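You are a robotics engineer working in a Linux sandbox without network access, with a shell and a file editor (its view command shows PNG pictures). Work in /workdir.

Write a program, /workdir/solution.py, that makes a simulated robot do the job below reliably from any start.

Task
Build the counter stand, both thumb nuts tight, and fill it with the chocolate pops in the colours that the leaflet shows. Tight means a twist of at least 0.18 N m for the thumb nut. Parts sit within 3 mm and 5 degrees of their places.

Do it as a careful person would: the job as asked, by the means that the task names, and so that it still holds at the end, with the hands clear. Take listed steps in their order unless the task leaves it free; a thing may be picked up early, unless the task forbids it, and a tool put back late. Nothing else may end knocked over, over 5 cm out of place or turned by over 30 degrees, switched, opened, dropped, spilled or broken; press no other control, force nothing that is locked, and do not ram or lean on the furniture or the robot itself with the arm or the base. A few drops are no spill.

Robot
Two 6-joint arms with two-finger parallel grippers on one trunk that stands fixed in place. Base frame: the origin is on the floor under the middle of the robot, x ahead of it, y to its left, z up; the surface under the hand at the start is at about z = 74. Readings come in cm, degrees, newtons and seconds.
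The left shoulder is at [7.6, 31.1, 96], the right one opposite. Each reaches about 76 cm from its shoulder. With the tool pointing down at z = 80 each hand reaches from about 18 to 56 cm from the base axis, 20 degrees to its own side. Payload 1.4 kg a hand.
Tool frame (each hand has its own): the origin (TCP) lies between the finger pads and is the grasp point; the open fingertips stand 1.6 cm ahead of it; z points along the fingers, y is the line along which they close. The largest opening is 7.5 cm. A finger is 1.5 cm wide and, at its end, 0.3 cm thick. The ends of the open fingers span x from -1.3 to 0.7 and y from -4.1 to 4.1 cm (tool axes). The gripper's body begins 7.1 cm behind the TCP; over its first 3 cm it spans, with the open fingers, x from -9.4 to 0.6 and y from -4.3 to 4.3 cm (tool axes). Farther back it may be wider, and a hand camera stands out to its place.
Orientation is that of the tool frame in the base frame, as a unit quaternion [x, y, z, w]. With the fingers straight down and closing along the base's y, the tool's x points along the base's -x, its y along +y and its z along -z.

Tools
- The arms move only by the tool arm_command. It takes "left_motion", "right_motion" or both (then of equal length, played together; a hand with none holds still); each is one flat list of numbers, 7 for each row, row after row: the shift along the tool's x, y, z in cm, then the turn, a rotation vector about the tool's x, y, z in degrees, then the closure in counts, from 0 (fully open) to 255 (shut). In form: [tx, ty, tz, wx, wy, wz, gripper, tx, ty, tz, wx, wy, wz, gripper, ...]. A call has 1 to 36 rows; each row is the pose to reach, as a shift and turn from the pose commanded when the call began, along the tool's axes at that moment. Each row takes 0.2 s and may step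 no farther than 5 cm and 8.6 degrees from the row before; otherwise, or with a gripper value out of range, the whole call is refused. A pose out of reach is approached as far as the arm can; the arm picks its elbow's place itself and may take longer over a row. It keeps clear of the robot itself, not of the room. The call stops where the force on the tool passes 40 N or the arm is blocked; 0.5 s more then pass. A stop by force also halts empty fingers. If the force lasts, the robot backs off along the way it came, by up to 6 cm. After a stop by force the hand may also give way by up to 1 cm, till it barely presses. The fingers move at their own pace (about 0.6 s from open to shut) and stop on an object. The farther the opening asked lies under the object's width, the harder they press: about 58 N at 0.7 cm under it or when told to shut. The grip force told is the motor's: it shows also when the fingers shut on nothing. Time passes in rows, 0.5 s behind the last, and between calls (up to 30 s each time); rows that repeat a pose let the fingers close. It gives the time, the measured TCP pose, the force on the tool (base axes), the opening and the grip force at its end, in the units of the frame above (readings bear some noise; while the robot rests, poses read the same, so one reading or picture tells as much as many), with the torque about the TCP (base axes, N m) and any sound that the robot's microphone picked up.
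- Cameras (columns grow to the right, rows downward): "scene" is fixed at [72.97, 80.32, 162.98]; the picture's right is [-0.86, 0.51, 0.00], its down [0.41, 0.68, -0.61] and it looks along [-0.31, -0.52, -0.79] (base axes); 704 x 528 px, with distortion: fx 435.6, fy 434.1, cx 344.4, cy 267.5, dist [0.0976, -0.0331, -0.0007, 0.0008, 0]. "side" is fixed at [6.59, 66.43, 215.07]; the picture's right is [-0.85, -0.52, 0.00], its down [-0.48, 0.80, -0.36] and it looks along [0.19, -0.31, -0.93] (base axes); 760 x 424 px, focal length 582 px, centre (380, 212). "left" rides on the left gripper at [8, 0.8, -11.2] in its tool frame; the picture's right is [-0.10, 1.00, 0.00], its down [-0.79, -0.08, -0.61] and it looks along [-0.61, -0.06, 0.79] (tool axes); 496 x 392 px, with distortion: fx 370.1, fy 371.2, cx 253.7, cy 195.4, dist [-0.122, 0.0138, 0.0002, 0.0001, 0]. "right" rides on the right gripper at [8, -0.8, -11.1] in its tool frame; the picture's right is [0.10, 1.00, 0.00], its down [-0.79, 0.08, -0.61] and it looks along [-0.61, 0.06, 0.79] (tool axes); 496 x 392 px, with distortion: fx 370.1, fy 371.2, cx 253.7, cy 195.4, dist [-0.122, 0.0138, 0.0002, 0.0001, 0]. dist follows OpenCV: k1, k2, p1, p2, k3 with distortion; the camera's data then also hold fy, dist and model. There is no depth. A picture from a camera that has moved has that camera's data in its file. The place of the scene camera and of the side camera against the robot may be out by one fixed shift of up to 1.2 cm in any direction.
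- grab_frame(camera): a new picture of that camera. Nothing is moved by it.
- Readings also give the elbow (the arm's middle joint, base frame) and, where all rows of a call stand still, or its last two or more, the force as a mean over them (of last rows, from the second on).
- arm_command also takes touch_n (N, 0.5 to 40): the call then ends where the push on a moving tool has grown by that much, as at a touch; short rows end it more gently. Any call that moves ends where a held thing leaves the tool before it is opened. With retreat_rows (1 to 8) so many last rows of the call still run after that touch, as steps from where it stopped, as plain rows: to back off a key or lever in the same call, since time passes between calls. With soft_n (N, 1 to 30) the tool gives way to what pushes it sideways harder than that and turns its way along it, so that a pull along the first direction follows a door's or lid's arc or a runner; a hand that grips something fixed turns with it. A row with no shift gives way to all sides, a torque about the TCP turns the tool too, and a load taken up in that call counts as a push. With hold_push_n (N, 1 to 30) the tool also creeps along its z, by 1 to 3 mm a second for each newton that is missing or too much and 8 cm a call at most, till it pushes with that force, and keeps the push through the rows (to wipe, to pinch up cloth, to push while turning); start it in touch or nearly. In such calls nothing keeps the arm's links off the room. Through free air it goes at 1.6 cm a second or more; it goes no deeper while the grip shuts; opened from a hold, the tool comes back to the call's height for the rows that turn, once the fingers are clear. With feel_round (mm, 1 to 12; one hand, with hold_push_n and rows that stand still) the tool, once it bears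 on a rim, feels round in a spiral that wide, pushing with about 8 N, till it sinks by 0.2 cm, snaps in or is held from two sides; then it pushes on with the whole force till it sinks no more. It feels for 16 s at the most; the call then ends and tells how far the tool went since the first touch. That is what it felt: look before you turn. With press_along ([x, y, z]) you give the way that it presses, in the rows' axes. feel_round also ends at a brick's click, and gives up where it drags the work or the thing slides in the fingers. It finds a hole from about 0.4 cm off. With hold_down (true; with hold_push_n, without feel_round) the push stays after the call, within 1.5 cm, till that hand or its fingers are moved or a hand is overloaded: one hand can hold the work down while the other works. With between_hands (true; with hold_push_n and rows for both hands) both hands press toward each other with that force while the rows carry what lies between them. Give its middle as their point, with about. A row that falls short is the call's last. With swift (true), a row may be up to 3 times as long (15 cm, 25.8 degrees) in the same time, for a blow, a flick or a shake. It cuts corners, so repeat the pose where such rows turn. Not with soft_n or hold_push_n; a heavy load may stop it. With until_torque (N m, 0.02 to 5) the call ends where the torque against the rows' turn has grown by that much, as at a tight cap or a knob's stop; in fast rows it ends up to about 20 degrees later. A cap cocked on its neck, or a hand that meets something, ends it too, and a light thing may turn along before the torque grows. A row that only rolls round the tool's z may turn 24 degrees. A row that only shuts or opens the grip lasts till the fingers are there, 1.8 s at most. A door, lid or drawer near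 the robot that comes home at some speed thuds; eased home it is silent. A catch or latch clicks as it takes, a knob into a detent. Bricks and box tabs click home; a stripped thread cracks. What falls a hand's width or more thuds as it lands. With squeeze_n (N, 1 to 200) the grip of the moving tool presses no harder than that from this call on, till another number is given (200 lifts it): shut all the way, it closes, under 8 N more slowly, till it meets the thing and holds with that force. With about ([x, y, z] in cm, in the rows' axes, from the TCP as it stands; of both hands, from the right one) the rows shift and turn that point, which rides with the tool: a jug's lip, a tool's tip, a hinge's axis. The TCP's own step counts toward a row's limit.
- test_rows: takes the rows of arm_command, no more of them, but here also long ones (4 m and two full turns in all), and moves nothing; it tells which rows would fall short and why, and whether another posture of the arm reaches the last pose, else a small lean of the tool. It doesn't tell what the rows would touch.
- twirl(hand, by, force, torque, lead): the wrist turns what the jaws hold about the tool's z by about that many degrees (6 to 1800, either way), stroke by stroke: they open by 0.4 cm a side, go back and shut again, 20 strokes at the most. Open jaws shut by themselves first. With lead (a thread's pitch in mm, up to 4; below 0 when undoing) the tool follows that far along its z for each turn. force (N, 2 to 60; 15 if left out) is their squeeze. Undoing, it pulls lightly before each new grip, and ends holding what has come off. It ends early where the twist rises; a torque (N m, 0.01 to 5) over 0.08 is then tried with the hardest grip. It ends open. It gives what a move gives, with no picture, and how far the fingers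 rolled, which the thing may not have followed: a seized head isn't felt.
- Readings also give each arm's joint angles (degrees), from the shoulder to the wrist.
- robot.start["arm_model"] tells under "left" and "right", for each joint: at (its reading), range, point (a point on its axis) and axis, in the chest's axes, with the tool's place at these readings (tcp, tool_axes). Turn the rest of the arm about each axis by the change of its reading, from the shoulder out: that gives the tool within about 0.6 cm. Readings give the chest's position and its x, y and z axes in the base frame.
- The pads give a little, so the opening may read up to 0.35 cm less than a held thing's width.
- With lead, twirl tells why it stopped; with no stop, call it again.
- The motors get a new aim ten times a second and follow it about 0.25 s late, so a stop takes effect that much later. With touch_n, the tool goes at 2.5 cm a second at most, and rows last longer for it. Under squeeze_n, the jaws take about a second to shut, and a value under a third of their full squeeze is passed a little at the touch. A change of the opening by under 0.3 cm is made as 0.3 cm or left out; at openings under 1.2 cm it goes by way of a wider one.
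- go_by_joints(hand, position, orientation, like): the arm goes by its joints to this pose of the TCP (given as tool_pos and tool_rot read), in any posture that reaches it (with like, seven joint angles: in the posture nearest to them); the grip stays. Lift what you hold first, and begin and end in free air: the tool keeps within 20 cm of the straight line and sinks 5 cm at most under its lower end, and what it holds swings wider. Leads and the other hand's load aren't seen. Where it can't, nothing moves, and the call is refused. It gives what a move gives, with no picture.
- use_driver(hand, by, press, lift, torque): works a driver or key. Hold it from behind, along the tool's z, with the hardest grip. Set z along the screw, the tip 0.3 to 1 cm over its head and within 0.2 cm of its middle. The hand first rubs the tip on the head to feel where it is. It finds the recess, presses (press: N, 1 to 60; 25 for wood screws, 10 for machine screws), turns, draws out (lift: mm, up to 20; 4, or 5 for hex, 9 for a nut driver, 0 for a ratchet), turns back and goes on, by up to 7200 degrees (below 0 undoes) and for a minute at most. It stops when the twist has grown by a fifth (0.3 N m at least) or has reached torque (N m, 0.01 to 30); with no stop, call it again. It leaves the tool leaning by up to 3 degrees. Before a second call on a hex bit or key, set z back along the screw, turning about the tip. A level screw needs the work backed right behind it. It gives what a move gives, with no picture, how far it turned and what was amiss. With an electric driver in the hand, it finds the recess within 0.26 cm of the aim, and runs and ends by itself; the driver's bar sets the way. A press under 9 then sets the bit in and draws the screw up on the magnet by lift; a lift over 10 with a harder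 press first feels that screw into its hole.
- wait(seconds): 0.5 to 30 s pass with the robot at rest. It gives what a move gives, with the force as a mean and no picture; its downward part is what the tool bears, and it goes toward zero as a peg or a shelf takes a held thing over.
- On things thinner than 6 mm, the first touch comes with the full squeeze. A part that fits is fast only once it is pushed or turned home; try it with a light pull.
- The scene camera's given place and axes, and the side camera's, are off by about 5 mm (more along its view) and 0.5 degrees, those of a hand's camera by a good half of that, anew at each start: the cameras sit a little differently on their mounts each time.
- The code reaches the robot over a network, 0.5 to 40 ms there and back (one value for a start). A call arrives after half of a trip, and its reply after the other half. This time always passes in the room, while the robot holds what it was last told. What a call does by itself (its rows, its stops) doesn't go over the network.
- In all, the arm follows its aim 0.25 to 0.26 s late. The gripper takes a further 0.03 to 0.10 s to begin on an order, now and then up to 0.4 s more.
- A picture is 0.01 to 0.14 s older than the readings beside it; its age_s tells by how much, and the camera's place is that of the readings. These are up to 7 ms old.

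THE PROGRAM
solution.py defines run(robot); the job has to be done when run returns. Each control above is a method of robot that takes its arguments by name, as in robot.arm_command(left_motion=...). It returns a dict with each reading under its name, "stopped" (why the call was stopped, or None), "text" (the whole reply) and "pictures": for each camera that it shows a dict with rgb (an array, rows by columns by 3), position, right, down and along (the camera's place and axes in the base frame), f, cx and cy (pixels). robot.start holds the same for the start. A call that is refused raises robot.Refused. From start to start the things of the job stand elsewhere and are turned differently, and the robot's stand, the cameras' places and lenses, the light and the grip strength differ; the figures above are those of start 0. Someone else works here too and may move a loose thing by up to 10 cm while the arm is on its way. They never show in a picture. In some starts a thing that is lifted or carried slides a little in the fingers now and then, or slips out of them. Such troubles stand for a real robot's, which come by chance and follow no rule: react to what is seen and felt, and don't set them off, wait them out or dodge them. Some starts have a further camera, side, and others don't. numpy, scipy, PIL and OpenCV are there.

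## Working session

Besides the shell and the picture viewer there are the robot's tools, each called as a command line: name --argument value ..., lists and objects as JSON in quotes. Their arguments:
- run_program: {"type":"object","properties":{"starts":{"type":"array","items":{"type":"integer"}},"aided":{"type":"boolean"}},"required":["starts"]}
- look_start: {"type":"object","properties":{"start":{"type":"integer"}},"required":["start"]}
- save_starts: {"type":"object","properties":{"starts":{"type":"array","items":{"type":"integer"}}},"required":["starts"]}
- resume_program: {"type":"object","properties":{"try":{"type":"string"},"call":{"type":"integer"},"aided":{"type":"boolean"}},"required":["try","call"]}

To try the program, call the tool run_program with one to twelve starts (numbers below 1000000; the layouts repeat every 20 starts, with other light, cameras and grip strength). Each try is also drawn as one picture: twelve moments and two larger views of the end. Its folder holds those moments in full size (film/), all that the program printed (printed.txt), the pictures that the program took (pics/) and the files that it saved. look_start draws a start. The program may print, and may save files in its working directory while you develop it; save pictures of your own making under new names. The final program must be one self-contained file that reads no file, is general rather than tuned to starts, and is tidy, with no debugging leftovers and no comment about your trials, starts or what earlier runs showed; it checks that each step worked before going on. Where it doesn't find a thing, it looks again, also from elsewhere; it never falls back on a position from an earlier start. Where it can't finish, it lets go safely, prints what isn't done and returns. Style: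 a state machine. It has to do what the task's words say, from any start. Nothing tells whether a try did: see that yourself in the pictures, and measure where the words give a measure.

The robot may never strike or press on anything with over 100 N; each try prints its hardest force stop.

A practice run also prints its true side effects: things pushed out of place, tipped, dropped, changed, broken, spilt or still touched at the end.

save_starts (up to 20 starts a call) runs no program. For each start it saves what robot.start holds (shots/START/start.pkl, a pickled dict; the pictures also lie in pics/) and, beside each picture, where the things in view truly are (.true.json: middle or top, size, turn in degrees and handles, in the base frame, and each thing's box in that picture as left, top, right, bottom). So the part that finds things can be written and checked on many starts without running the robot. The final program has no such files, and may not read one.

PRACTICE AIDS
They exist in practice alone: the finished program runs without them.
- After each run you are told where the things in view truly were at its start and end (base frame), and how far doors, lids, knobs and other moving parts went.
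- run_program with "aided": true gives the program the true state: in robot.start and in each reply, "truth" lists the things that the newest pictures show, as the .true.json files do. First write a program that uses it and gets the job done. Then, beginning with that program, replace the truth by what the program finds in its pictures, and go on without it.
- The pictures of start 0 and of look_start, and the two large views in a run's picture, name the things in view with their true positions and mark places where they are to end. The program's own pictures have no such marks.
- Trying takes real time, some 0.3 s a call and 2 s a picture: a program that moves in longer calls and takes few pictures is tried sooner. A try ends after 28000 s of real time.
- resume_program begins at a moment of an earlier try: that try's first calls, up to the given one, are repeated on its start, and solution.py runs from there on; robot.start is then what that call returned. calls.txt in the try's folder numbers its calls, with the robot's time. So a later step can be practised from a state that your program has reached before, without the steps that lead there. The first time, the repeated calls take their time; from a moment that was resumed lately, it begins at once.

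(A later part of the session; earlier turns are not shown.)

```bash
cd /workdir; cat src/p3.py; cat dev/x9.py; cat dev/dbg.py
```

```text
# ------------------------------------------------------------------------------ finding things

class Overhead:
    """A grid over a part of the table, onto which pictures are laid as if seen from above."""

    def __init__(self, low, high, step=0.4):
        self.x, self.y, self.step = np.arange(low[0], high[0], step), np.arange(low[1], high[1], step), step

    @classmethod
    def around(cls, point, radius, step=0.4):
        return cls(point[:2] - radius, point[:2] + radius, step)

    def points(self, height):
        return vec(self.x[:, None], self.y, TABLE + height)

    def lay(self, pictures, paint, height):
        """The mean of paint(picture) in the plane at that height, and how much each cell was seen."""
        points = self.points(height).astype(np.float32)
        total, seen = 0, np.zeros(points.shape[:2], np.float32)
        for picture in pictures:
            local = (points - picture.eye.astype(np.float32)) @ picture.camera[:3, :3].astype(np.float32)
            inside = (np.abs(local[..., :2]) < 0.85 * local[..., 2:]).all(-1) & (local[..., 2] < 80)
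            uv, weight = np.full(seen.shape + (2,), -9, np.float32), np.zeros_like(seen)
            uv[inside] = picture.lens.project(local[inside])
            weight[inside] = np.minimum(40 / norm(local[inside]), 1.3) ** 2
            weight *= cv2.remap(picture.clear, uv, None, cv2.INTER_NEAREST)
            total = total + np.atleast_3d(cv2.remap(paint(picture), uv, None, cv2.INTER_LINEAR)) * weight[..., None]
            seen += weight
        return total / (seen[..., None] + 1e-3), seen

    def stencil(self, pattern, size, yaw=0.0):
        """A pattern(x, y) on cells of this grid, turned by yaw."""
        steps = np.arange(-int(size / self.step), int(size / self.step) + 1) * self.step
        local = vec(steps[:, None], steps, 0) @ rot(yaw * EZ)
        return pattern(local[..., 0], local[..., 1]).astype(np.float32)

    def match(self, evidence, pattern, size, yaws):
        """Where a pattern of ones and minus ones fits evidence between -1 and 1 best, and how well."""
        best = (-1, None)
        for yaw in yaws:
            stencil = self.stencil(pattern, size, yaw)
            for sign in (1, -1):
                stencil[sign * stencil > 0] /= 2 * (sign * stencil > 0).sum()
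            scores = cv2.filter2D(evidence.astype(np.float32), -1, stencil, borderType=cv2.BORDER_CONSTANT)
            i, j = np.unravel_index(scores.argmax(), scores.shape)
            best = max(best, (scores[i, j], flat(self.x[i], self.y[j], yaw)), key=lambda found: found[0])
        return best


def rectangle(half_x, half_y, rim=1.6):
    def pattern(x, y):
        out = np.maximum(np.abs(x) - half_x, np.abs(y) - half_y)
        return 1.0 * (out < -0.2) - ((out > 0.4) & (out < rim))
    return pattern


def woodwork(picture):
    return np.maximum(picture.colour('wood'), picture.colour('brass'))


def match_stand(pictures, view, yaws=np.arange(-90, 90, 4)):
    """The pose of the stand's base, to about a centimetre, and how well it matches."""
    wood, seen = view.lay(pictures, woodwork, BASE_TOP)
    score, T = view.match((2 * wood[..., 0] - 1) * (seen > 0.1), rectangle(7, 15, 2.5), 20, yaws)

    def brass_in_front(T):
        strip = apply(T, grid(np.arange(-6.5, -1.5, 0.3), np.arange(-13, 13, 0.3), [BASE_TOP + SOCKET / 2]))
        return sum(sample(p.colour('brass') * p.free, p.project(strip)).sum() for p in pictures)

    return score, max(T, T @ pose(rot(180 * EZ)), key=brass_in_front)


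def aim_at_stand(picture, shape, stand, reach=90):
    """The picture's camera, turned so that the stand at the given pose covers the wood that it shows."""
    area = np.zeros(np.add(picture.free.shape, 2 * reach), np.float32)
    for piece in shape:
        if piece.colour == 'wood':
            cv2.fillPoly(area, [(picture.project(outline(piece, stand, picture.eye)[0]) + reach).astype(np.int32)], 1)
    scores = cv2.matchTemplate(area, (2 * woodwork(picture) - 1) * picture.free, cv2.TM_CCORR)
    right, down = np.degrees((reach - np.array(cv2.minMaxLoc(scores)[3])) / picture.lens.focal)
    return picture.camera @ pose(rot([down, -right, 0]))



def match_box(pictures, view, paint, half_x, half_y, height, count=1):
    """The poses, on the table, of up to count boxes whose top has the given paint."""
    colour, seen = view.lay(pictures, paint, height)
    evidence, found = (2 * colour[..., 0] - 1) * (seen > 0.1), []
    for _ in range(count):
        score, T = view.match(evidence, rectangle(half_x, half_y), half_y + 3, np.arange(-90, 90, 3))
        if score > 0.55:
            found.append(T)
            evidence[(np.abs(apply(inv(T), view.points(0))[..., :2]) < [half_x + 1, half_y + 1]).all(-1)] = -1
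    return found


def match_leaflet(pictures, view):
    """The pose of the leaflet, from where its lower edge meets the table, and how well it matches."""
    def edge(x, y):
        page, flank = (x > 0.2) & (np.abs(y) < 20.5), (np.abs(y) > 22) & (np.abs(y) < 29) & (x > -2.5)
        return 1.0 * (page & (x < 1.8)) - ((x < -0.5) & (x > -1.5) & (np.abs(y) < 22) | flank & (x < 1.5))

    paper, seen = view.lay(pictures, lambda p: p.colour('paper'), 0.3)
    return view.match((2 * paper[..., 0] - 1) * (seen > 0.1), edge, 30, np.arange(-45, 45, 2))


def nearest_views(pictures, point, count=5):
    showing = [p for p in pictures if p.sees(point[None])[0]]
    return sorted(showing, key=lambda p: norm(p.eye - point))[:count]


def agreement(fit):
    """The share of the visible outline of a fitted thing's first piece that was found."""
    agreeing, visible = fit.support[:, 0].sum(0)
    return agreeing / (visible + 4)


def filling(picture, piece, T):
    """The share of a piece's face that has the piece's colour in a picture."""
    centre = apply(T, piece.corners.mean(0))
    face = centre + (outline(piece, T, picture.eye)[0] - centre) * np.array([0.45, 0.75])[:, None, None]
    face = face[picture.sees(face)]
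    return sample(picture.colour(piece.colour), picture.project(face)).sum() / (len(face) + 4)


def likeness(pictures, kind, fit):
    """How well outline and colour bear out a fit; pictures in which the thing is covered count less."""
    agreeing, visible = fit.support[:, 0].T
    merits = np.array([filling(p, SHAPES[kind][0], fit.pose) for p in pictures]) * agreeing / (visible + 4)
    return np.average(merits, weights=(merits + 0.3) * (visible + 1))


DIRECTIONS = unit(RNG.normal(size=(5000, 3)))


def find_stick(pictures, ball, flavour, directions):
    """Of the directions from a ball to the tip of its stick, the one that the pictures bear out best, and how well."""
    steps = np.append(np.linspace(BALL + 0.5, STICK - 0.4, 12), STICK + np.array([0.6, 1.0, 1.4]))
    signs, total, count = np.where(steps < STICK, 1, -1), 0, 0
    for picture in pictures:
        centre = fit_thing([picture], SHAPES[flavour][:1], pose(p=ball), spread([0.01] * 3, [0.2] * 3), 5).pose[:3, 3]
        sight = unit(centre - picture.eye)
        points = centre + directions[:, None] * steps[:, None]
        aside = 0.5 * unit(np.cross(directions, sight))[:, None]
        shown = picture.sees(points) & (norm(np.cross(points - centre, sight)) > BALL + 0.15)
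        uv = picture.project(np.array([points, points + aside, points - aside]))
        pale, bright = sample(picture.colour('stick'), uv), sample(picture.tones[..., 2], uv)
        line = pale[0] - np.maximum(pale[1:].min(0), 0.5 * pale[1:].max(0))
        ridge = np.minimum(pale[0], np.abs(bright[0] - bright[1:]).min(0) / 0.15)
        total = total + (np.maximum(line, 0.7 * ridge) * shown) @ signs
        count = count + shown[:, signs > 0].sum(1)
    scores = total / (0.5 * count + 0.5 * count.max() + 6)
    return directions[scores.argmax()], scores.max()


def seek_ball(picture, flavour, T, doubt, reach):
    """The pose near T at which the colour and the rings of a ball best suit a picture."""
    turns = np.vstack([np.zeros(3), 1.3 * RNG.multivariate_normal(np.zeros(3), doubt[:3, :3], 24)])
    shifts = grid(*[np.arange(-reach, reach + 1, 1.5)] * 2)
    shifts, ball = shifts[norm(shifts) <= reach], T[:3, 3]

    def mean_at(image, points):
        uv = picture.project(points) + shifts[:, None]
        free = sample(picture.free, uv)
        return (sample(image, uv) * free).sum(1) / (free.sum(1) + 12)

    spokes, colour = outline(SHAPES[flavour][0], T, picture.eye)[0] - ball, picture.colour(flavour)
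    face = mean_at(colour, ball + np.vstack([0.5 * spokes, 0.85 * spokes])) - mean_at(colour, ball + 1.15 * spokes)
    poses = twisted(T, np.column_stack([turns, 0 * turns]))
    rings = [np.vstack([outline(ring, P, picture.eye)[0] for ring in RINGS[flavour]]) for P in poses]
    scores = face + 1.5 * np.array([mean_at(picture.thin_lines(flavour), points) for points in rings])
    turn, shift = np.unravel_index(np.argmax(scores - 0.1 * (norm(shifts) / reach) ** 2), scores.shape)
    ray = picture.rays(picture.project(ball) + shifts[shift])
    return pose(poses[turn, :3, :3], picture.eye + ray * norm(ball - picture.eye))


def refit_pop(pictures, flavour, T, doubt, reach):
    """A pop's pose near T: first by its ball and rings, then with its stick as well."""
    nearest = min(pictures, key=lambda picture: norm(picture.eye - T[:3, 3]))
    ball = fit_thing(pictures, SHAPES[flavour][:1] + RINGS[flavour], T, doubt, 5, seek_ball(nearest, flavour, T, doubt, reach))
    turns = RNG.multivariate_normal(np.zeros(3), ball.doubt[:3, :3] + np.eye(3), 600) * RNG.uniform(0, 2.5, (600, 1))
    stick, score = find_stick(pictures, ball.pose[:3, 3], flavour, -rot(turns) @ ball.pose[:3, 2])
    guess = along(ball.pose[:3, 3], -stick, T[:3, 0]) if score > 0.25 else ball.pose
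    fit = fit_thing(pictures, SHAPES[flavour] + RINGS[flavour], T, doubt, 4, guess)
    agreeing, visible = fit.support[:, 2:].sum(1).T
    return fit.pose, max(likeness(pictures, flavour, fit), (agreeing / (visible + 12)).max() ** 2)


def refit(pictures, kind, T, doubt, reach):
    """The pose of a thing that is expected near T, and how well the pictures bear it out."""
    if kind in FLAVOURS:
        return refit_pop(pictures, kind, T, doubt, reach)
    fit = fit_thing(pictures, SHAPES[kind], T, doubt, reach)
    return fit.pose, likeness(pictures, kind, fit)


def fit_pop(pictures, flavour, ball):
    """The pose of a pop that lies or leans about a ball, and whether its stick was made out."""
    stick, score = find_stick(pictures, ball, flavour, lying(np.arange(0, 360, 1.5)))
    if score < 0.65 or ball[2] > TABLE + BALL + 0.5:
        other, other_score = find_stick(pictures, ball, flavour, DIRECTIONS[ball[2] + STICK * DIRECTIONS[:, 2] > TABLE - 0.3])
        if other_score > score + 0.12 or ball[2] > TABLE + BALL + 0.5:
            stick, score = other, other_score
    T = along(ball, -stick)
    return fit_thing(pictures, SHAPES[flavour], T, spread([4] * 3, [0.2] * 3), 4).pose, score > 0.25


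# For each small kind: its radius, and the heights at which its middle is looked for.
SMALL = {'pillar': (1.2, (1.5, 2.8, 4.1)), 'nut': (1.4, (1.5, 2.8, 9.6)),
         **{flavour: (BALL, (1.5, 2.8, 4.1, 6.0, 8.2, 9.6)) for flavour in FLAVOURS}}
LOOKALIKES = ('pillar', 'milk')


def blobs(pictures, view):
    """Round patches in the colours of the small kinds, as kind and point, the best borne out first."""
    found = []
    for height in SMALL['milk'][1]:
        kinds = [kind for kind in SMALL if height in SMALL[kind][1]]
        colours, seen = view.lay(pictures, lambda p: np.dstack([p.colour(SHAPES[k][0].colour) for k in kinds]), height)
        for kind, colour in zip(kinds, np.moveaxis(colours, -1, 0)):
            disc = view.stencil(lambda x, y: np.hypot(x, y) < SMALL[kind][0] - 0.2, 4)
            ring = view.stencil(lambda x, y: np.abs(np.hypot(x, y) - SMALL[kind][0] - 1.2) < 0.5, 4)
            score = cv2.filter2D(np.ascontiguousarray(colour), -1, disc / disc.sum() - ring / ring.sum())
            peaks = (score > 0.22) & (score == ndimage.maximum_filter(score, int(2.4 / view.step) | 1))
            ranks = score[peaks] * np.minimum(seen[peaks], 4) ** 0.5 * (1 if height == BALL else 0.7)
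            found += [(rank, kind, point) for rank, point in zip(ranks, view.points(height)[peaks])]
    return [blob[1:] for blob in sorted(found, key=lambda blob: -blob[0])]


def first_guesses(kind, point):
    """Poses that a small thing about a point may have, with their doubt and a handicap."""
    if kind in FLAVOURS:
        return [(pose(p=point), spread([0.01] * 3, [0.8, 0.8, 0.25 if point[2] < TABLE + 2 else 0.7]), 0)]
    radius, half = ROUND[kind]
    floor = TABLE + (SHELF_TOP if point[2] > TABLE + SHELF_TOP else 2.4 * (point[2] - TABLE > half + 1.4))
    return [(flat(*point[:2], 0, floor + half), spread([0.3, 0.3, 0.01], [0.8, 0.8, 0.25]), 0)] + [
        (along([*point[:2], floor + radius], heading(yaw)), spread([1, 1, 15], [0.8, 0.8, 0.25]), 0.12)
        for yaw in range(0, 180, 30)]


def identify(pictures, kinds, point):
    """Which of the kinds lies about a point, as likeness, kind and pose."""
    options = [(handicap, kind, T, doubt) for kind in kinds for T, doubt, handicap in first_guesses(kind, point)]
    best = (0, None, None)
    for handicap, kind, T, doubt in sorted(options, key=lambda option: option[0]):
        if not handicap or best[0] < 0.5:
            fit = fit_thing(pictures, SHAPES[kind][:1], T, doubt, 12)
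            best = max(best, (likeness(pictures, kind, fit) - handicap, kind, fit.pose), key=lambda found: found[0])
    return best


def before_page(eye, point, leaflet):
    """Whether a point, seen from the eye, has the leaflet's drawings behind it."""
    a, b = apply(inv(leaflet @ PAGE), [eye, point])
    _, y, z = a + (b - a) * a[0] / (a[0] - b[0])
    return a[0] < b[0] and abs(y) < 20.5 and 1 < z < 30


def spot(pictures, view, solids, leaflet):
    """The small things that the pictures show, apart from the solids and from what is drawn on the leaflet."""
    things, bodies = [], []
    for kind, point in blobs(pictures, view):
        if distance(point, solids + bodies) < 0.5:
            continue
        showing = [p for p in nearest_views(pictures, point, 8) if in_sight(p.eye[None], point[None], solids, 0).all()
                   and in_sight(np.array([p.eye, 2 * point - p.eye]), point[None], bodies, 0.3).all()][:5]
        telling = [p for p in showing if not before_page(p.eye, point, leaflet)]
        ball = Piece(np.zeros((1, 3)), 1.2, SHAPES[kind][0].colour, None, 0.3)
        if not telling or np.mean([filling(p, ball, pose(p=point)) for p in telling]) < 0.3:
            continue
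        merit, kind, T = identify(showing, LOOKALIKES if kind in LOOKALIKES else [kind], point)
        if merit > 0.3 and distance(T[:3, 3], solids + bodies) > 0.6:
            things.append(Thing(kind, T, merit))
            if kind in FLAVOURS:
                things[-1].pose, things[-1].whole = fit_pop(nearest_views(pictures, T[:3, 3]), kind, T[:3, 3])
            bodies += things[-1].solids[:1]
    return things



def read_dots(picture, T, dots):
    """The flavours of the dots on a diagram near T, or None if they are not clear."""
    fit = fit_thing([picture], DIAGRAM_SHAPE, T, spread([1] * 3, [0.7] * 3), 20)
    disc = np.vstack([radius * heading(np.arange(0, 360, 30)) for radius in (0.1, 0.2, 0.3)])
    points = apply(fit.pose, dots[:, None] + disc)
    if agreement(fit) < 0.6 or not picture.sees(points).all():
        return None
    paper = np.median(sample(picture.tones, picture.project(apply(fit.pose, grid([-2.9, 2.9], [-3, 0, 3], [0])))), 0)
    red, blue, _ = (sample(picture.tones, picture.project(points)).mean(1) - paper).T
    return [('white' if r < 0.17 else 'ruby' if b > -0.08 else 'milk') for r, b in zip(red, blue)]
def _state(name):
    def before(j):
        say('STATE',name,j.slot and (j.slot.kind,j.slot.x,float(j.slot.y)));snap(j,j.rig)
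        if name=='pick': say('PLAN',j.thing.kind,j.thing.point,j.plan.hand,float(j.plan.merit),'relay' if j.resting else '','w',j.plan.width,'tilt %.0f'%angle_between((j.thing.pose@inv(j.plan.grip))[:3,2],-EZ),'%.0f'%angle_between((j.plan.target@inv(j.plan.grip))[:3,2],-EZ))
    def after(r,m,j):
        if name=='survey': say('STOCK',[(t.kind,t.point.round(1).tolist(),round(float(t.merit),2)) for t in j.scene.loose],len(j.scene.spots),[t.kind for t in j.endangered],''.join(s.kind[0] for s in j.slots))
    wrap(Job,name,after,before);getattr(Job,name).__name__=name
for _n in 'survey pick set_down put put_aside screw recover check finish'.split(): _state(_n)
wrap(Job,'seen_at',lambda r,m,j,slot,seat,P:say('SEEN',slot.kind,r[0].point-seat[:3,3],'tilt %.1f'%angle_between(r[0].pose[:3,2],EZ),float(r[0].merit),bool(r[1]),'TRUE',tell(slot.kind,r[0].point-2.95*EZ*(slot.kind in FLAVOURS))))
def _true(H):
    T=inv(H.scene.stand)@H.rig.tool(H.hold.hand)@H.hold.grip;c=apply(T,-2.95*EZ*(H.hold.kind in FLAVOURS));return c,'%.1f'%angle_between(T[:3,2],EZ),'TRUE',tell(H.hold.kind,c)
wrap(Hands,'measure',lambda r,m,H,P:say(' MEAS',*_true(H)))
wrap(Hands,'lower',lambda r,m,H,goal,mouth,*a:say('LOWER',H.hold.kind,float(r),'mouth',float(mouth),twist_to(H.rig.tool(H.hold.hand),goal),*_true(H)))
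wrap(Hands,'rub',lambda r,m,H,g:say('RUB',r,*_true(H)))
wrap(Hands,'nut_height',lambda r,m,H,h,slot:say(' NUT',float(r),tell('nut',np.array(slot[1:4]))))
wrap(Hands,'wind',lambda r,m,H,h,first,c,span,p:say(' WIND',r,h,span,'tilt %.0f'%angle_between(first[:3,2],-EZ)))
wrap(Rig,'trace',lambda r,m,g,h,P,*a,**k:'until_torque' in k and say('  turn',twist_to(g.tool(h),P[-1]),'F',np.array(g.reply[h+'_wrist_force']).round(0),'Mz',g.twist(h),'gap',g.gap(h),g.reply[h+'_gripper_force']))
_print=print
def print(*a,**k):
    _print(*a,**k)
    if 'file' not in k: say('PRINT',*a)
RESUME=None
MODE='pops'
def body(robot):
    if RESUME: j=unsnap(*RESUME[:2]);j.rig.reply=robot.start;j.run(getattr(j,RESUME[2]))
    else:
        j=Job(robot)
        if MODE=='pops':
            f=Job.survey
            def survey(j):
                r=f(j);j.slots=[s for s in j.slots if s.x<0];return r
            Job.survey=survey
        j.run(j.start)
def run(robot): harness(robot,body)

# ---- development harness
import pickle,time,traceback
np.set_printoptions(precision=2,suppress=True,linewidth=220)
cv2.setNumThreads(1)
class Recorder:
    def __init__(s,robot):
        s._r=robot;s.start=robot.start;s.Refused=robot.Refused;s.log=[('start',{},robot.start)];s.n=0;s.truth={};s.clock=robot.start.get('clock',0);s.take(robot.start)
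    def take(s,r):
        s.clock=r.get('clock',s.clock)
        if r.get('truth'): s.last_truth=r['truth']
    def __getattr__(s,name):
        f=getattr(s._r,name)
        def call(**k):
            r=f(**k);s.n+=1;s.take(r);d=dict(r)
            if d.get('pictures'): d['pictures']={c:{**p,'rgb':cv2.imencode('.png',p['rgb'])[1]} for c,p in d['pictures'].items()}
            s.log.append((name,k,d))
            if r.get('stopped'): say('STOP',r['stopped'])
            if any(w in r.get('text','').lower() for w in('sound','hear','thud','click','crack')): say('TEXT',[l for l in r['text'].splitlines() if any(w in l.lower() for w in('sound','hear','thud','click','crack'))])
            return r
        return call
REC=None
def say(*a):
    with open('dbg.txt','a') as f: print('[%d %.0fs]'%(REC.n,REC.clock),*[('%.2f'%x if isinstance(x,float) else x) for x in a],file=f)
def overlay(p,items,name,centre=None,Z=2):
    im=cv2.cvtColor(np.clip((p.rgb/255.)**.8*255,0,255).astype(np.uint8),cv2.COLOR_RGB2BGR);im=cv2.resize(im,None,fx=Z,fy=Z,interpolation=cv2.INTER_CUBIC)
    for shape,T,col in items:
        for piece in shape:
            P,N=outline(piece,T,p.eye)
            for u in p.project(P[p.sees(P)]): cv2.circle(im,tuple(int(v) for v in((u+.5)*Z-.5)*16),18,col,-1,cv2.LINE_AA,4)
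    cv2.imwrite('d%04d_%s.jpg'%(REC.n,name),im,[1,92])
def harness(robot,body):
    global REC
    REC=Recorder(robot);t=time.process_time()
    try: body(REC)
    except Exception: say(traceback.format_exc());print(traceback.format_exc()[-700:])
    finally:
        say('END cpu',time.process_time()-t);pickle.dump(CASES,open('cases.pkl','wb'));pickle.dump(REC.log,open('log.pkl','wb'))
import io
class _P(pickle.Pickler):
    def persistent_id(s,o):
        if isinstance(o,type) and o.__name__ in globals() and globals()[o.__name__] is o and o.__name__ not in('Rotation',): return o.__name__
        if o is Calibration.Sight: return 'Sight'
        if isinstance(o,Recorder): return 'REC'
        if isinstance(o,Picture): return 'PIC'
class _U(pickle.Unpickler):
    def persistent_load(s,n): return REC if n=='REC' else None if n=='PIC' else Calibration.Sight if n=='Sight' else globals()[n]
def snap(o,rig):
    r=rig.reply;rig.reply={k:v for k,v in r.items() if k!='pictures'};_P(open('s%04d.pkl'%REC.n,'wb')).dump(o);rig.reply=r
def unsnap(run,n):
    REC.n=n;return _U(open('/workdir/runs/%s/s%04d.pkl'%(run,n),'rb')).load()
def tell(name,near=None,stand=None):
    """true centre of a thing in the true stand frame"""
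    T=[t for r in REC.log[-3:] for t in r[2].get('truth') or []][::-1];b=[t for t in T if t['name']=='stand base']
    if not b: return None
    S=flat(*b[0]['centre'][:2],b[0]['yaw']+90);C=[(apply(inv(S),np.array(t['centre'],float)),t['tilt'],t['yaw']) for t in T if name in t['name']]
    return min(C,key=lambda c:norm(c[0]-near)) if C else None
def wrap(cls,name,after=None,before=None):
    f=getattr(cls,name) if cls else globals()[name]
    def g(*a,**k):
        m=before and before(*a,**k);r=f(*a,**k);after and after(r,m,*a,**k);return r
    setattr(cls,name,g) if cls else globals().__setitem__(name,g)
wrap(None,'fit_camera',lambda r,C,p,shape,T,reach:say(' cam',p.hand,'reach %d'%reach,r[2].sum(),len(r[2]),twist_to(C,p.camera)),lambda p,*a:p.camera)
def _refit(r,m,P,kind,T,*a):
    say(' refit',kind,twist_to(T,r[0]),float(r[1]))
    for p in P: overlay(p,[(SHAPES[kind],r[0],(0,0,255))]+([(BASE_SHAPE,p.camera@inv(p.on_stand),(255,255,0))] if p.on_stand is not None else []),p.hand)
wrap(None,'refit',_refit)
def _slide(r,m,g,h,T,*a,**k): say('  slide',h,'aim-now',twist_to(g.tool(h),g.aimed(h)),'at',g.tool(h)[:3,3],'F',np.array(g.reply[h+'_wrist_force']).round(0))
wrap(Rig,'slide',_slide)
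wrap(Rig,'set_gap',lambda r,m,g,h,*a,**k:say('  gap',h,a,r,g.reply[h+'_gripper_force']))
CASES=[]
def _numbered(r,m,g,h): r.n=len(REC.log)-1
wrap(Rig,'picture',_numbered)
def _case(r,m,P,kind,T,doubt,reach):
    f=sys._getframe(1);names=[]
    while f and len(names)<12: names.append(f.f_code.co_name);f=f.f_back
    names=[n for n in names if n!='g']
    CASES.append(dict(n=len(REC.log)-1,who=names[:3],kind=kind,T=T,doubt=doubt,reach=reach,result=r,stand=JOB.scene.stand,tool={h:JOB.rig.tool(h) for h in HANDS},solids=[tuple(s) for s in JOB.scene.solids()],
        pics=[dict(n=p.n,hand=p.hand,q=p.q,gap=p.gap,camera=p.camera,doubt=p.doubt,blockers=p.blockers,on_stand=p.on_stand,tones=list(p.lens.table_tones)) for p in P]))
    if len(CASES)%10==0: pickle.dump(CASES,open('cases.pkl','wb'))
import sys
wrap(None,'refit',_case)
wrap(Job,'run',None,lambda j,s:globals().__setitem__('JOB',j))
```

```bash
cd /workdir; cat src/p2.py
```

```text
# -------------------------------------------------------------------------------------- shapes

# A convex piece of a thing: the hull of its corners, grown by a radius; the colour of the piece;
# the colour against which its outline counts (None: any other); the spacing of outline samples.
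Piece = namedtuple('Piece', 'corners radius colour ground spacing')


def box_corners(half_x, half_y, low, high, inset=0.0):
    return grid([inset - half_x, half_x - inset], [inset - half_y, half_y - inset], [low + inset, high - inset])


def tube_corners(x, y, radius, low, high):
    rim = heading(np.arange(0, 360, 15)) * radius * 1.005
    return np.vstack([rim + [x, y, low], rim + [x, y, high]])


# The stand's frame: origin on the table under its middle, x from the front sockets to the rods.
BASE_TOP, SOCKET, ROD_TOP = 2.2, 1.8, 9.4
PILLAR_HEIGHT, NUT_HEIGHT, NUT_WIDTH, SHELF_THICK = 5.0, 1.6, 2.8, 1.0
SHELF_TOP = BASE_TOP + PILLAR_HEIGHT + SHELF_THICK
ROW_X, ROD_Y = 4.2, 12.5
BASE_ROW, SHELF_ROW = 5.4 * np.arange(2, -3, -1), 5.4 * np.arange(1.5, -2, -1)
BALL, STICK, STICK_RADIUS = 1.5, 7.4, 0.22

BASE_SHAPE = [Piece(box_corners(7, 15, 0.13, BASE_TOP, 0.18), 0.18, 'wood', 'table', 0.5)] + [
    Piece(tube_corners(-ROW_X, y, 0.7, BASE_TOP, BASE_TOP + SOCKET), 0, 'brass', 'plain', 0.3) for y in BASE_ROW]
THREADS = {y: Piece(tube_corners(ROW_X, y, 0.37, 8.26, 9.35), 0, 'steel', 'plain', 0.13) for y in (ROD_Y, -ROD_Y)}
SHELF_SHAPE = [Piece(box_corners(2, 14.8, -SHELF_THICK / 2, SHELF_THICK / 2, 0.1), 0.1, 'wood', 'table', 0.5)] + [
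    Piece(tube_corners(0, y, 0.7, SHELF_THICK / 2, SHELF_THICK / 2 + SOCKET), 0, 'brass', 'plain', 0.3)
    for y in SHELF_ROW]

# The leaflet's frame: origin under the middle of its lower edge, x away from the reader.
PAGE = pose(rot(30 * EY))
DIAGRAM, DIAGRAM_SCALE = PAGE @ along([0, -15.5, 6.6], -EX, EZ), 0.307
DIAGRAM_SHAPE = [Piece(DIAGRAM_SCALE * box_corners(7, 15, -0.02, 0.02), 0, 'ink', 'paper', 0.15)]
FLAVOURS = ('milk', 'white', 'ruby')
ROUND = {'pillar': (1.2, PILLAR_HEIGHT / 2), 'nut': (NUT_WIDTH / 2, NUT_HEIGHT / 2)}

# A pop's frame has its origin in the ball and z pointing from the stick's tip to the ball.
SHAPES = {
    'shelf': SHELF_SHAPE,
    'pillar': [Piece(tube_corners(0, 0, 1.2, -PILLAR_HEIGHT / 2, PILLAR_HEIGHT / 2), 0, 'brown', None, 0.25)],
    'nut': [Piece(tube_corners(0, 0, 1.25, 0.15 - NUT_HEIGHT / 2, NUT_HEIGHT / 2 - 0.15), 0.15, 'metal', None, 0.15)],
    'block': [Piece(box_corners(4.8, 12.5, 0, 2.6), 0, 'paper', 'table', 0.7)],
    'leaflet': [Piece(apply(PAGE, box_corners(0.02, 21, 0, 29.7)), 0, 'paper', 'table', 0.7)],
    **{flavour: [Piece(np.zeros((1, 3)), BALL, flavour, None, 0.2),
                 Piece(vec(0, 0, [-BALL - 0.5, STICK_RADIUS - STICK]), STICK_RADIUS, 'stick', None, 0.2)]
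       for flavour in FLAVOURS}}

# Three thin rings are drizzled round each ball, square to the stick.
RINGS = {flavour: [Piece(rot(vec(0, 0, np.arange(0, 360, 8))) @ rot(-latitude * EY) @ (1.553 * EX), 0, flavour, 'ring', 0)
                   for latitude in (10, 33, 56)] for flavour in FLAVOURS}


def placed(shape, T):
    return [piece._replace(corners=apply(T, piece.corners)) for piece in shape]


def lying(angle):
    """The direction from the ball to the tip of a pop that lies on the table with this heading."""
    drop = (BALL - STICK_RADIUS) / STICK
    return heading(angle) * np.sqrt(1 - drop ** 2) - drop * EZ


def finger_corners(side, gap):
    """A finger as three convex pieces, from its tip backward, in the tool's frame."""
    cuts = [(1.6, -0.57, 0.67, 0.28), (-1.4, -2.84, 0.78, 0.72), (-3.0, -4.1, 0.7, 1.3),
            (-5.4, -10.3, 0.7, 2.4), (-7.1, -10.3, 0.7, 2.4)]
    rings = [grid([back, front], [side * gap / 2, side * (gap / 2 + thick)], [z]) for z, back, front, thick in cuts]
    return [np.vstack(rings[:2]), np.vstack(rings[1:3]), np.vstack(rings[2:])]


FINGERTIP_SHAPE = [Piece(finger_corners(side, 7.62)[0], 0, 'dark', None, 0.15) for side in (1, -1)]


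def outline(piece, T, eye):
    """Points on the outline of a piece as seen from the eye, and the outward normals there."""
    corners = apply(T, piece.corners)
    if piece.ground == 'ring':
        corners = corners[angle_between(corners - T[:3, 3], eye - corners) < 68]
        return corners, unit(np.cross(np.cross(T[:3, 2], corners - T[:3, 3]), corners - eye))
    view = along(eye, corners.mean(0) - eye)
    local = apply(inv(view), corners)
    if len(corners) == 1:
        count = int(2 * np.pi * piece.radius / piece.spacing)
        lean = min(piece.radius / local[0, 2], 0.9)
        normals = (heading(np.arange(count) * 360 / count) * np.sqrt(1 - lean ** 2) - lean * EZ) @ view[:3, :3].T
        return corners + piece.radius * normals, normals
    seen = 100 * local[:, :2] / np.maximum(local[:, 2:], 1)
    a = corners[cv2.convexHull(seen.astype(np.float32), returnPoints=False)[:, 0]]
    b = np.roll(a, -1, 0)
    counts = np.maximum(norm(b - a) // piece.spacing, 1).astype(int)
    side = np.repeat(np.arange(len(a)), counts)
    share = (np.arange(len(side)) - np.repeat(np.cumsum(counts) - counts, counts) + 0.5) / counts[side]
    normals = unit(np.cross(b - eye, a - eye))[side]
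    return a[side] + (b - a)[side] * share[:, None] + piece.radius * normals, normals


# ------------------------------------------------------------------------------------ pictures

def above(x, limit, width):
    return 0.5 + 0.5 * np.tanh((x - limit) / (2 * width))


def below(x, limit, width):
    return above(-x, -limit, width)


# How much a pixel looks like each material, from its redness, blueness and brightness: the logs
# of red over green, of blue over green and of the mean, each less that of the green table.
COLOURS = {
    'table': lambda r, b, v: below(r, .12, .02) * above(b, -.2, .04) * below(b, .12, .03) * above(v, -.85, .08),
    'wood': lambda r, b, v: above(r, .27, .03) * below(b, -.08, .03) * above(b, -.55, .06) * above(v, -.9, .1),
    'brass': lambda r, b, v: below(b, -.55, .06) * above(r, .1, .04),
    'metal': lambda r, b, v: below(b, -.42, .05) * above(r, .1, .04),
    'brown': lambda r, b, v: above(r, .3, .03) * below(b, .02, .02) * above(b, -.42, .04) * below(v, -.22, .07),
    'milk': lambda r, b, v: above(r, .27, .02) * above(b + .75 * r, .13, .015) * below(b, .04, .015),
    'ruby': lambda r, b, v: above(r, .3, .03) * above(b, .06, .015),
    'white': lambda r, b, v: above(r, .115, .015) * below(r, .3, .015) * above(b, -.13, .02) * below(b, .055, .01)
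    * above(v, -.6, .1),
    'pale': lambda r, b, v: above(r, .1, .02) * below(r, .29, .02) * above(b, -.02, .02) * above(v, -.4, .08),
    'stick': lambda r, b, v: above(r, .09, .02) * below(r, .3, .02) * above(b, -.04, .02) * below(b, .16, .015)
    * above(v, -.7, .08),
    'steel': lambda r, b, v: above(r, .11, .015) * below(r, .28, .02) * above(b, .03, .015) * below(b, .17, .015),
    'dark': lambda r, b, v: above(r, .08, .03) * below(r, .33, .03) * above(b, -.08, .03) * below(v, -.35, .08),
}
COLOURS['paper'] = lambda *c: np.maximum(COLOURS['white'](*c), COLOURS['pale'](*c))
COLOURS['gleam'] = lambda r, b, v: above(r, .22, .03) * below(b, -.05, .03)
COLOURS['ink'] = lambda r, b, v: above(r, .3, .03) * below(b, -.1, .03)
COLOURS['plain'] = lambda *c: COLOURS['wood'](*c) + COLOURS['table'](*c)


def tones(rgb, blur=0.7):
    logs = np.log(cv2.GaussianBlur(rgb.astype(np.float32), (0, 0), blur) + 6)
    return np.dstack([logs[..., 0] - logs[..., 1], logs[..., 2] - logs[..., 1], logs.mean(-1)])


def sample(image, uv, outside=0):
    """The image at the given pixel places, of any shape."""
    places = np.asarray(uv, np.float32).reshape(-1, 2)
    padded = np.resize(places, (len(places) // 1024 + 1, 1024, 2))
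    values = cv2.remap(image, padded, None, cv2.INTER_LINEAR, borderValue=outside)
    return values.reshape((-1,) + image.shape[2:])[:len(places)].reshape(uv.shape[:-1] + image.shape[2:])


class Lens:
    """The optics of a hand camera and the table's colour as it shows it."""

    def __init__(self, data):
        self.focal = np.array([data['f'], data.get('fy', data['f'])])
        self.centre = np.array([data['cx'], data['cy']])
        self.distortion = np.array(data.get('dist', np.zeros(5)), float)
        self.size = np.array(data['rgb'].shape[1::-1])
        self.table_tones = []

    def project(self, local):
        n = np.clip(local[..., :2] / np.maximum(local[..., 2:], 0.5), -1.3, 1.3)
        x, y, r = n[..., 0], n[..., 1], (n * n).sum(-1)
        k1, k2, p1, p2, k3 = self.distortion
        skew = vec(2 * p1 * x * y + p2 * (r + 2 * x * x), p1 * (r + 2 * y * y) + 2 * p2 * x * y)
        return (n * (1 + r * (k1 + r * (k2 + r * k3)))[..., None] + skew) * self.focal + self.centre

    def rays(self, uv):
        n = (np.asarray(uv, float) - self.centre) / self.focal
        for _ in range(6):
            n = n + (uv - self.project(vec(n[..., 0], n[..., 1], 1))) / self.focal
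        return unit(vec(n[..., 0], n[..., 1], 1))

    def learn_table(self, rgb):
        red, blue, value = np.moveaxis(tones(rgb, 1.5)[::3, ::3], -1, 0)
        green = (red < -0.08) & (red > -0.6) & (blue > -0.45) & (blue < 0.15) & (value > 4.1)
        if green.mean() > 0.08 and len(self.table_tones) < 15:
            self.table_tones.append([np.median(c[green]) for c in (red, blue, value)])

    @property
    def table(self):
        return np.median(self.table_tones or [[-0.2, -0.1, 4.8]], 0).astype(np.float32)


@lru_cache(maxsize=32)
def open_view(lens, hand, gap):
    """The pixels that a hand's own gripper leaves free."""
    free = np.ones(lens.size[::-1], np.uint8)
    rail = grid([-9.4, 0.6], [-4.5, 4.5], [-10.1, -6.6])
    for corners in finger_corners(1, gap) + finger_corners(-1, gap) + [rail]:
        uv = lens.project(apply(inv(camera_mount(hand)), corners))
        cv2.fillConvexPoly(free, cv2.convexHull(uv.astype(np.int32)), 0)
    return cv2.erode(free, np.ones((15, 15), np.uint8), borderValue=1).astype(np.float32)


class Picture:
    """A picture of a hand camera, with the camera's pose and the doubt about that pose."""

    def __init__(self, rgb, lens, hand, q, gap, camera, doubt):
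        self.rgb, self.lens, self.hand, self.q, self.gap = rgb, lens, hand, q, gap
        self.camera, self.doubt, self.maps = camera, doubt, {}
        self.free = open_view(lens, hand, round(gap, 1))
        self.blockers, self.on_stand = np.zeros((0, 4)), None

    @property
    def eye(self):
        return self.camera[:3, 3]

    @cached_property
    def tones(self):
        return tones(self.rgb) - self.lens.table

    @cached_property
    def clear(self):
        """The pixels that are covered neither by the own gripper nor by the other arm."""
        width, height = self.lens.size
        uv = vec(np.arange(2, width, 4), np.arange(2, height, 4)[:, None])
        covered = hidden(self.eye, self.eye + 28 * self.rays(uv), self.blockers).astype(np.float32)
        return self.free * (cv2.resize(covered, (int(width), int(height))) < 0.1)

    def colour(self, name):
        if name not in self.maps:
            self.maps[name] = COLOURS[name](*np.moveaxis(self.tones, -1, 0)).astype(np.float32)
        return self.maps[name]

    def thin_lines(self, flavour):
        """How much each pixel looks like a ring on a ball of this flavour."""
        sign = -1 if flavour == 'white' else 1
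        if sign not in self.maps:
            green = sign * np.log(cv2.GaussianBlur(self.rgb[..., 1].astype(np.float32), (0, 0), 0.6) + 6)
            lines = cv2.morphologyEx(green, cv2.MORPH_TOPHAT, cv2.getStructuringElement(cv2.MORPH_ELLIPSE, (7, 7)))
            self.maps[sign] = np.tanh(2 * np.maximum(lines - 0.05, 0))
        return self.maps[sign]

    def apart_from(self, things):
        """The free pixels, less those that the things cover."""
        free = self.free.copy()
        for piece, T in [(piece, thing.pose) for thing in things for piece in SHAPES[thing.kind]]:
            rim = outline(piece._replace(radius=piece.radius + 0.15), T, self.eye)[0]
            if ((rim - self.eye) @ self.camera[:3, 2]).min() > 1:
                cv2.fillConvexPoly(free, cv2.convexHull(self.project(rim).astype(np.int32)), 0)
        return free

    def project(self, points):
        return self.lens.project((points - self.eye) @ self.camera[:3, :3])

    def rays(self, uv):
        return self.lens.rays(uv) @ self.camera[:3, :3].T

    def at_height(self, uv, z):
        rays = self.rays(uv)
        return self.eye + rays * ((z - self.eye[2]) / np.minimum(rays[..., 2], -1e-3))[..., None]

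    def sees(self, points):
        """Which points lie in the picture, neither behind the own gripper nor behind the other arm."""
        ahead = (points - self.eye) @ self.camera[:3, 2] > 3
        return ahead & (sample(self.free, self.project(points)) > 0.9) & ~hidden(self.eye, points, self.blockers)


def hidden(eye, points, spheres):
    """Which lines of sight from the eye to the points pass through one of the spheres."""
    ray = (points - eye)[..., None, :]
    centres = spheres[:, :3] - np.asarray(eye)[..., None, :]
    share = (centres * ray).sum(-1) / (ray * ray).sum(-1)
    return ((share > 0) & (share < 1) & (norm(centres - share[..., None] * ray) < spheres[:, 3])).any(-1)


# ----------------------------------------------------------------------------- outline fitting

Edges = namedtuple('Edges', 'points normals scale offset found piece')
Fit = namedtuple('Fit', 'pose doubt support')
EDGE_NOISE, EDGE_BIAS = 0.6, 0.6


def in_hull(polygon, uv, margin):
    """Which pixel places lie in the hull of the polygon's corners, grown by a margin."""
    a = cv2.convexHull(polygon.astype(np.float32))[:, 0]
    sides = unit(np.roll(a, -1, 0) - a)
    return (((uv[:, None] - a) * sides[:, ::-1] * [1, -1]).sum(-1) < margin).all(1)


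def profile(picture, piece, line, inner, upness):
    """Colours on lines across a piece's outline, and how well the two sides suit it at the inner places.

    A ring is summed up across, so that it shows as an edge.
    """
    if piece.ground == 'ring':
        ring = sample(picture.thin_lines(piece.colour), line)
        return 20 * (np.cumsum(ring, 1) - ring / 2)[..., None] * np.ones(3), ring[:, inner]
    inside = sample(picture.colour(piece.colour), line)
    if piece.colour == 'metal':
        inside[upness > 0.15] = sample(picture.colour('gleam'), line)[upness > 0.15]
    ground = sample(picture.colour(piece.ground), line) if piece.ground else 1 - 0.8 * inside
    match = (inside[:, inner - 3] + inside[:, inner - 4]) * (ground[:, inner + 3] + ground[:, inner + 4]) / 4
    if not piece.ground and piece.colour != 'dark':
        match *= 1 - sample(picture.colour('dark'), line)[:, inner + 6]
    return 60 * inside[..., None] * np.ones(3) if piece.colour == 'steel' else sample(picture.rgb, line).astype(float), match


def find_edges(picture, shape, T, reach, vote=False):
    """For each visible outline point of a shape, how many pixels outward its edge is seen.

    With vote, the points first agree on one shift of the whole outline.
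    """
    steps = np.arange(-reach - 3, reach + 3.01, 0.5)
    inner = np.arange(6, len(steps) - 6)
    rims, rows = [outline(piece, T, picture.eye) for piece in shape], []
    for index, (piece, (points, normals)) in enumerate(zip(shape, rims)):
        shown = picture.sees(points)
        for other, rim in zip(shape, rims):
            behind_ball = piece.colour == 'stick' and other is shape[0]
            if behind_ball or other is not piece and other.ground == piece.ground == 'table':
                shown &= ~in_hull(picture.project(rim[0]), picture.project(points), 3)
        points, normals = points[shown], normals[shown]
        uv = picture.project(points)
        ahead = (picture.project(points + 0.02 * normals) - uv) / 0.02
        line = uv[:, None] + unit(ahead)[:, None] * steps[:, None]
        rgb, match = profile(picture, piece, line, inner, normals @ T[:3, 2] * np.sign((picture.eye - T[:3, 3]) @ T[:3, 2]))
        contrast = norm(rgb[:, inner + 2] - rgb[:, inner - 2])
        rows.append((points, normals, ahead, rgb, match, contrast, np.full(len(points), index)))
    points, normals, ahead, rgb, match, contrast, piece = (np.concatenate(column) for column in zip(*rows))
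    score = match * contrast / (contrast + 30)
    each, expected, width = np.arange(len(points)), np.zeros(len(points)), 2.0 * reach
    if vote and len(points):
        shifts = grid(*[np.arange(-reach, reach + 1)] * 2)
        offsets = shifts[norm(shifts) <= reach] @ unit(ahead).T
        votes = ndimage.maximum_filter1d(score, 5, axis=1)[each, np.rint(2 * (offsets + reach)).astype(int)]
        expected, width = offsets[np.argmax(votes.sum(1) * (1 - 0.2 * np.mean(offsets ** 2, 1) / reach ** 2))], 4.0
    best = np.argmax(score * np.exp(-((steps[inner] - expected[:, None]) / width) ** 2), 1)
    window = rgb[each[:, None], inner[best, None] + np.arange(-4, 5)]
    step = window[:, 0] - window[:, -1]
    share = np.einsum('nkc,nc->nk', window[:, 1:-1] - window[:, -1:], step) / ((step ** 2).sum(1)[:, None] + 1e-6)
    offset = steps[inner[best]] + 0.5 * np.clip(share, -0.2, 1.2).sum(1) - 1.5
    found = (match[each, best] > 0.2) & (contrast[each, best] > 9)
    return Edges(points, normals, norm(ahead), offset, found, piece)


def edge_slopes(edges, origin):
    """Pixels by which each edge moves outward per unit of a twist of the thing about origin."""
    turn = np.radians(np.cross(edges.points - origin, edges.normals))
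    return np.hstack([turn, edges.normals]) * edges.scale[:, None]


def edge_equations(edges, slopes, slack, tolerance, guess):
    """Normal equations for the first six unknowns; the others, with covariance slack, drop out."""
    J = np.hstack([slopes, edges.piece[:, None] == 0, edges.piece[:, None] > 0])
    prior = np.zeros((J.shape[1],) * 2)
    prior[6:-2, 6:-2], prior[-2:, -2:] = np.linalg.inv(slack), np.eye(2) / EDGE_BIAS ** 2
    rest, miss = np.zeros(J.shape[1] - 6), edges.offset - J[:, :6] @ guess
    for soft in (2 * tolerance, tolerance, tolerance):
        weight = edges.found / (1 + ((miss - J[:, 6:] @ rest) / soft) ** 2) / EDGE_NOISE ** 2
        H, g = J.T @ (J * weight[:, None]) + prior, J.T @ (weight * edges.offset)
        rest = np.linalg.solve(H[6:, 6:], g[6:] - H[6:, :6] @ guess)
    gain = H[:6, 6:] @ np.linalg.inv(H[6:, 6:])
    agree = edges.found & (np.abs(miss - J[:, 6:] @ rest) < 1.2)
    return H[:6, :6] - gain @ H[6:, :6], g[:6] - gain @ g[6:], agree


def narrowing(reach):
    return [int(np.ceil(max(reach * share, 3))) for share in (1, 0.6, 0.3, 0.15, 0)]


def fit_thing(pictures, shape, T, doubt, reach=8, guess=None):
    """The pose of a shape, near T with the covariance doubt, that best explains the pictures.

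    The support holds, per picture and piece, the numbers of agreeing and of visible outline points.
    """
    start, prior, T = T, np.linalg.inv(doubt), T if guess is None else guess
    for round_, pixels in enumerate(narrowing(reach)):
        found = [find_edges(p, shape, T, pixels, vote=round_ == 0) for p in pictures]
        slopes = [np.hstack([edge_slopes(e, T[:3, 3]), edge_slopes(e, p.eye)]) for e, p in zip(found, pictures)]
        step = np.zeros(6)
        for tolerance in (pixels, pixels / 2, pixels / 4):
            parts = [edge_equations(e, J, p.doubt, tolerance, step) for e, J, p in zip(found, slopes, pictures)]
            H = prior + sum(part[0] for part in parts)
            step = np.linalg.solve(H, prior @ twist_to(T, start) + sum(part[1] for part in parts))
        T = twisted(T, step)
    support = [[np.bincount(e.piece, part[2], len(shape)), np.bincount(e.piece, minlength=len(shape))]
               for e, part in zip(found, parts)]
    return Fit(T, np.linalg.inv(H), np.array(support, float).transpose(0, 2, 1))


def fit_camera(picture, shape, T, reach):
    """Moves a picture's camera so that a shape at T fits it.

    Gives the pose that the edges alone ask for, its information matrix and the agreement of each edge.
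    """
    start, prior = picture.camera, np.linalg.inv(picture.doubt)
    for round_, pixels in enumerate(narrowing(reach)):
        edges = find_edges(picture, shape, T, pixels, vote=round_ == 0)
        step = np.zeros(6)
        for tolerance in (pixels, pixels / 2, pixels / 4):
            H, g, agree = edge_equations(edges, -edge_slopes(edges, picture.eye), np.zeros((0, 0)), tolerance, step)
            step = np.linalg.solve(H + prior, g + prior @ twist_to(picture.camera, start))
        last, picture.camera = picture.camera, twisted(picture.camera, step)
    picture.doubt = np.linalg.inv(H + prior)
    loose = np.linalg.inv(spread([3] * 3, [1.5] * 3))
    return twisted(last, np.linalg.solve(H + loose, g + loose @ step)), H, agree
```

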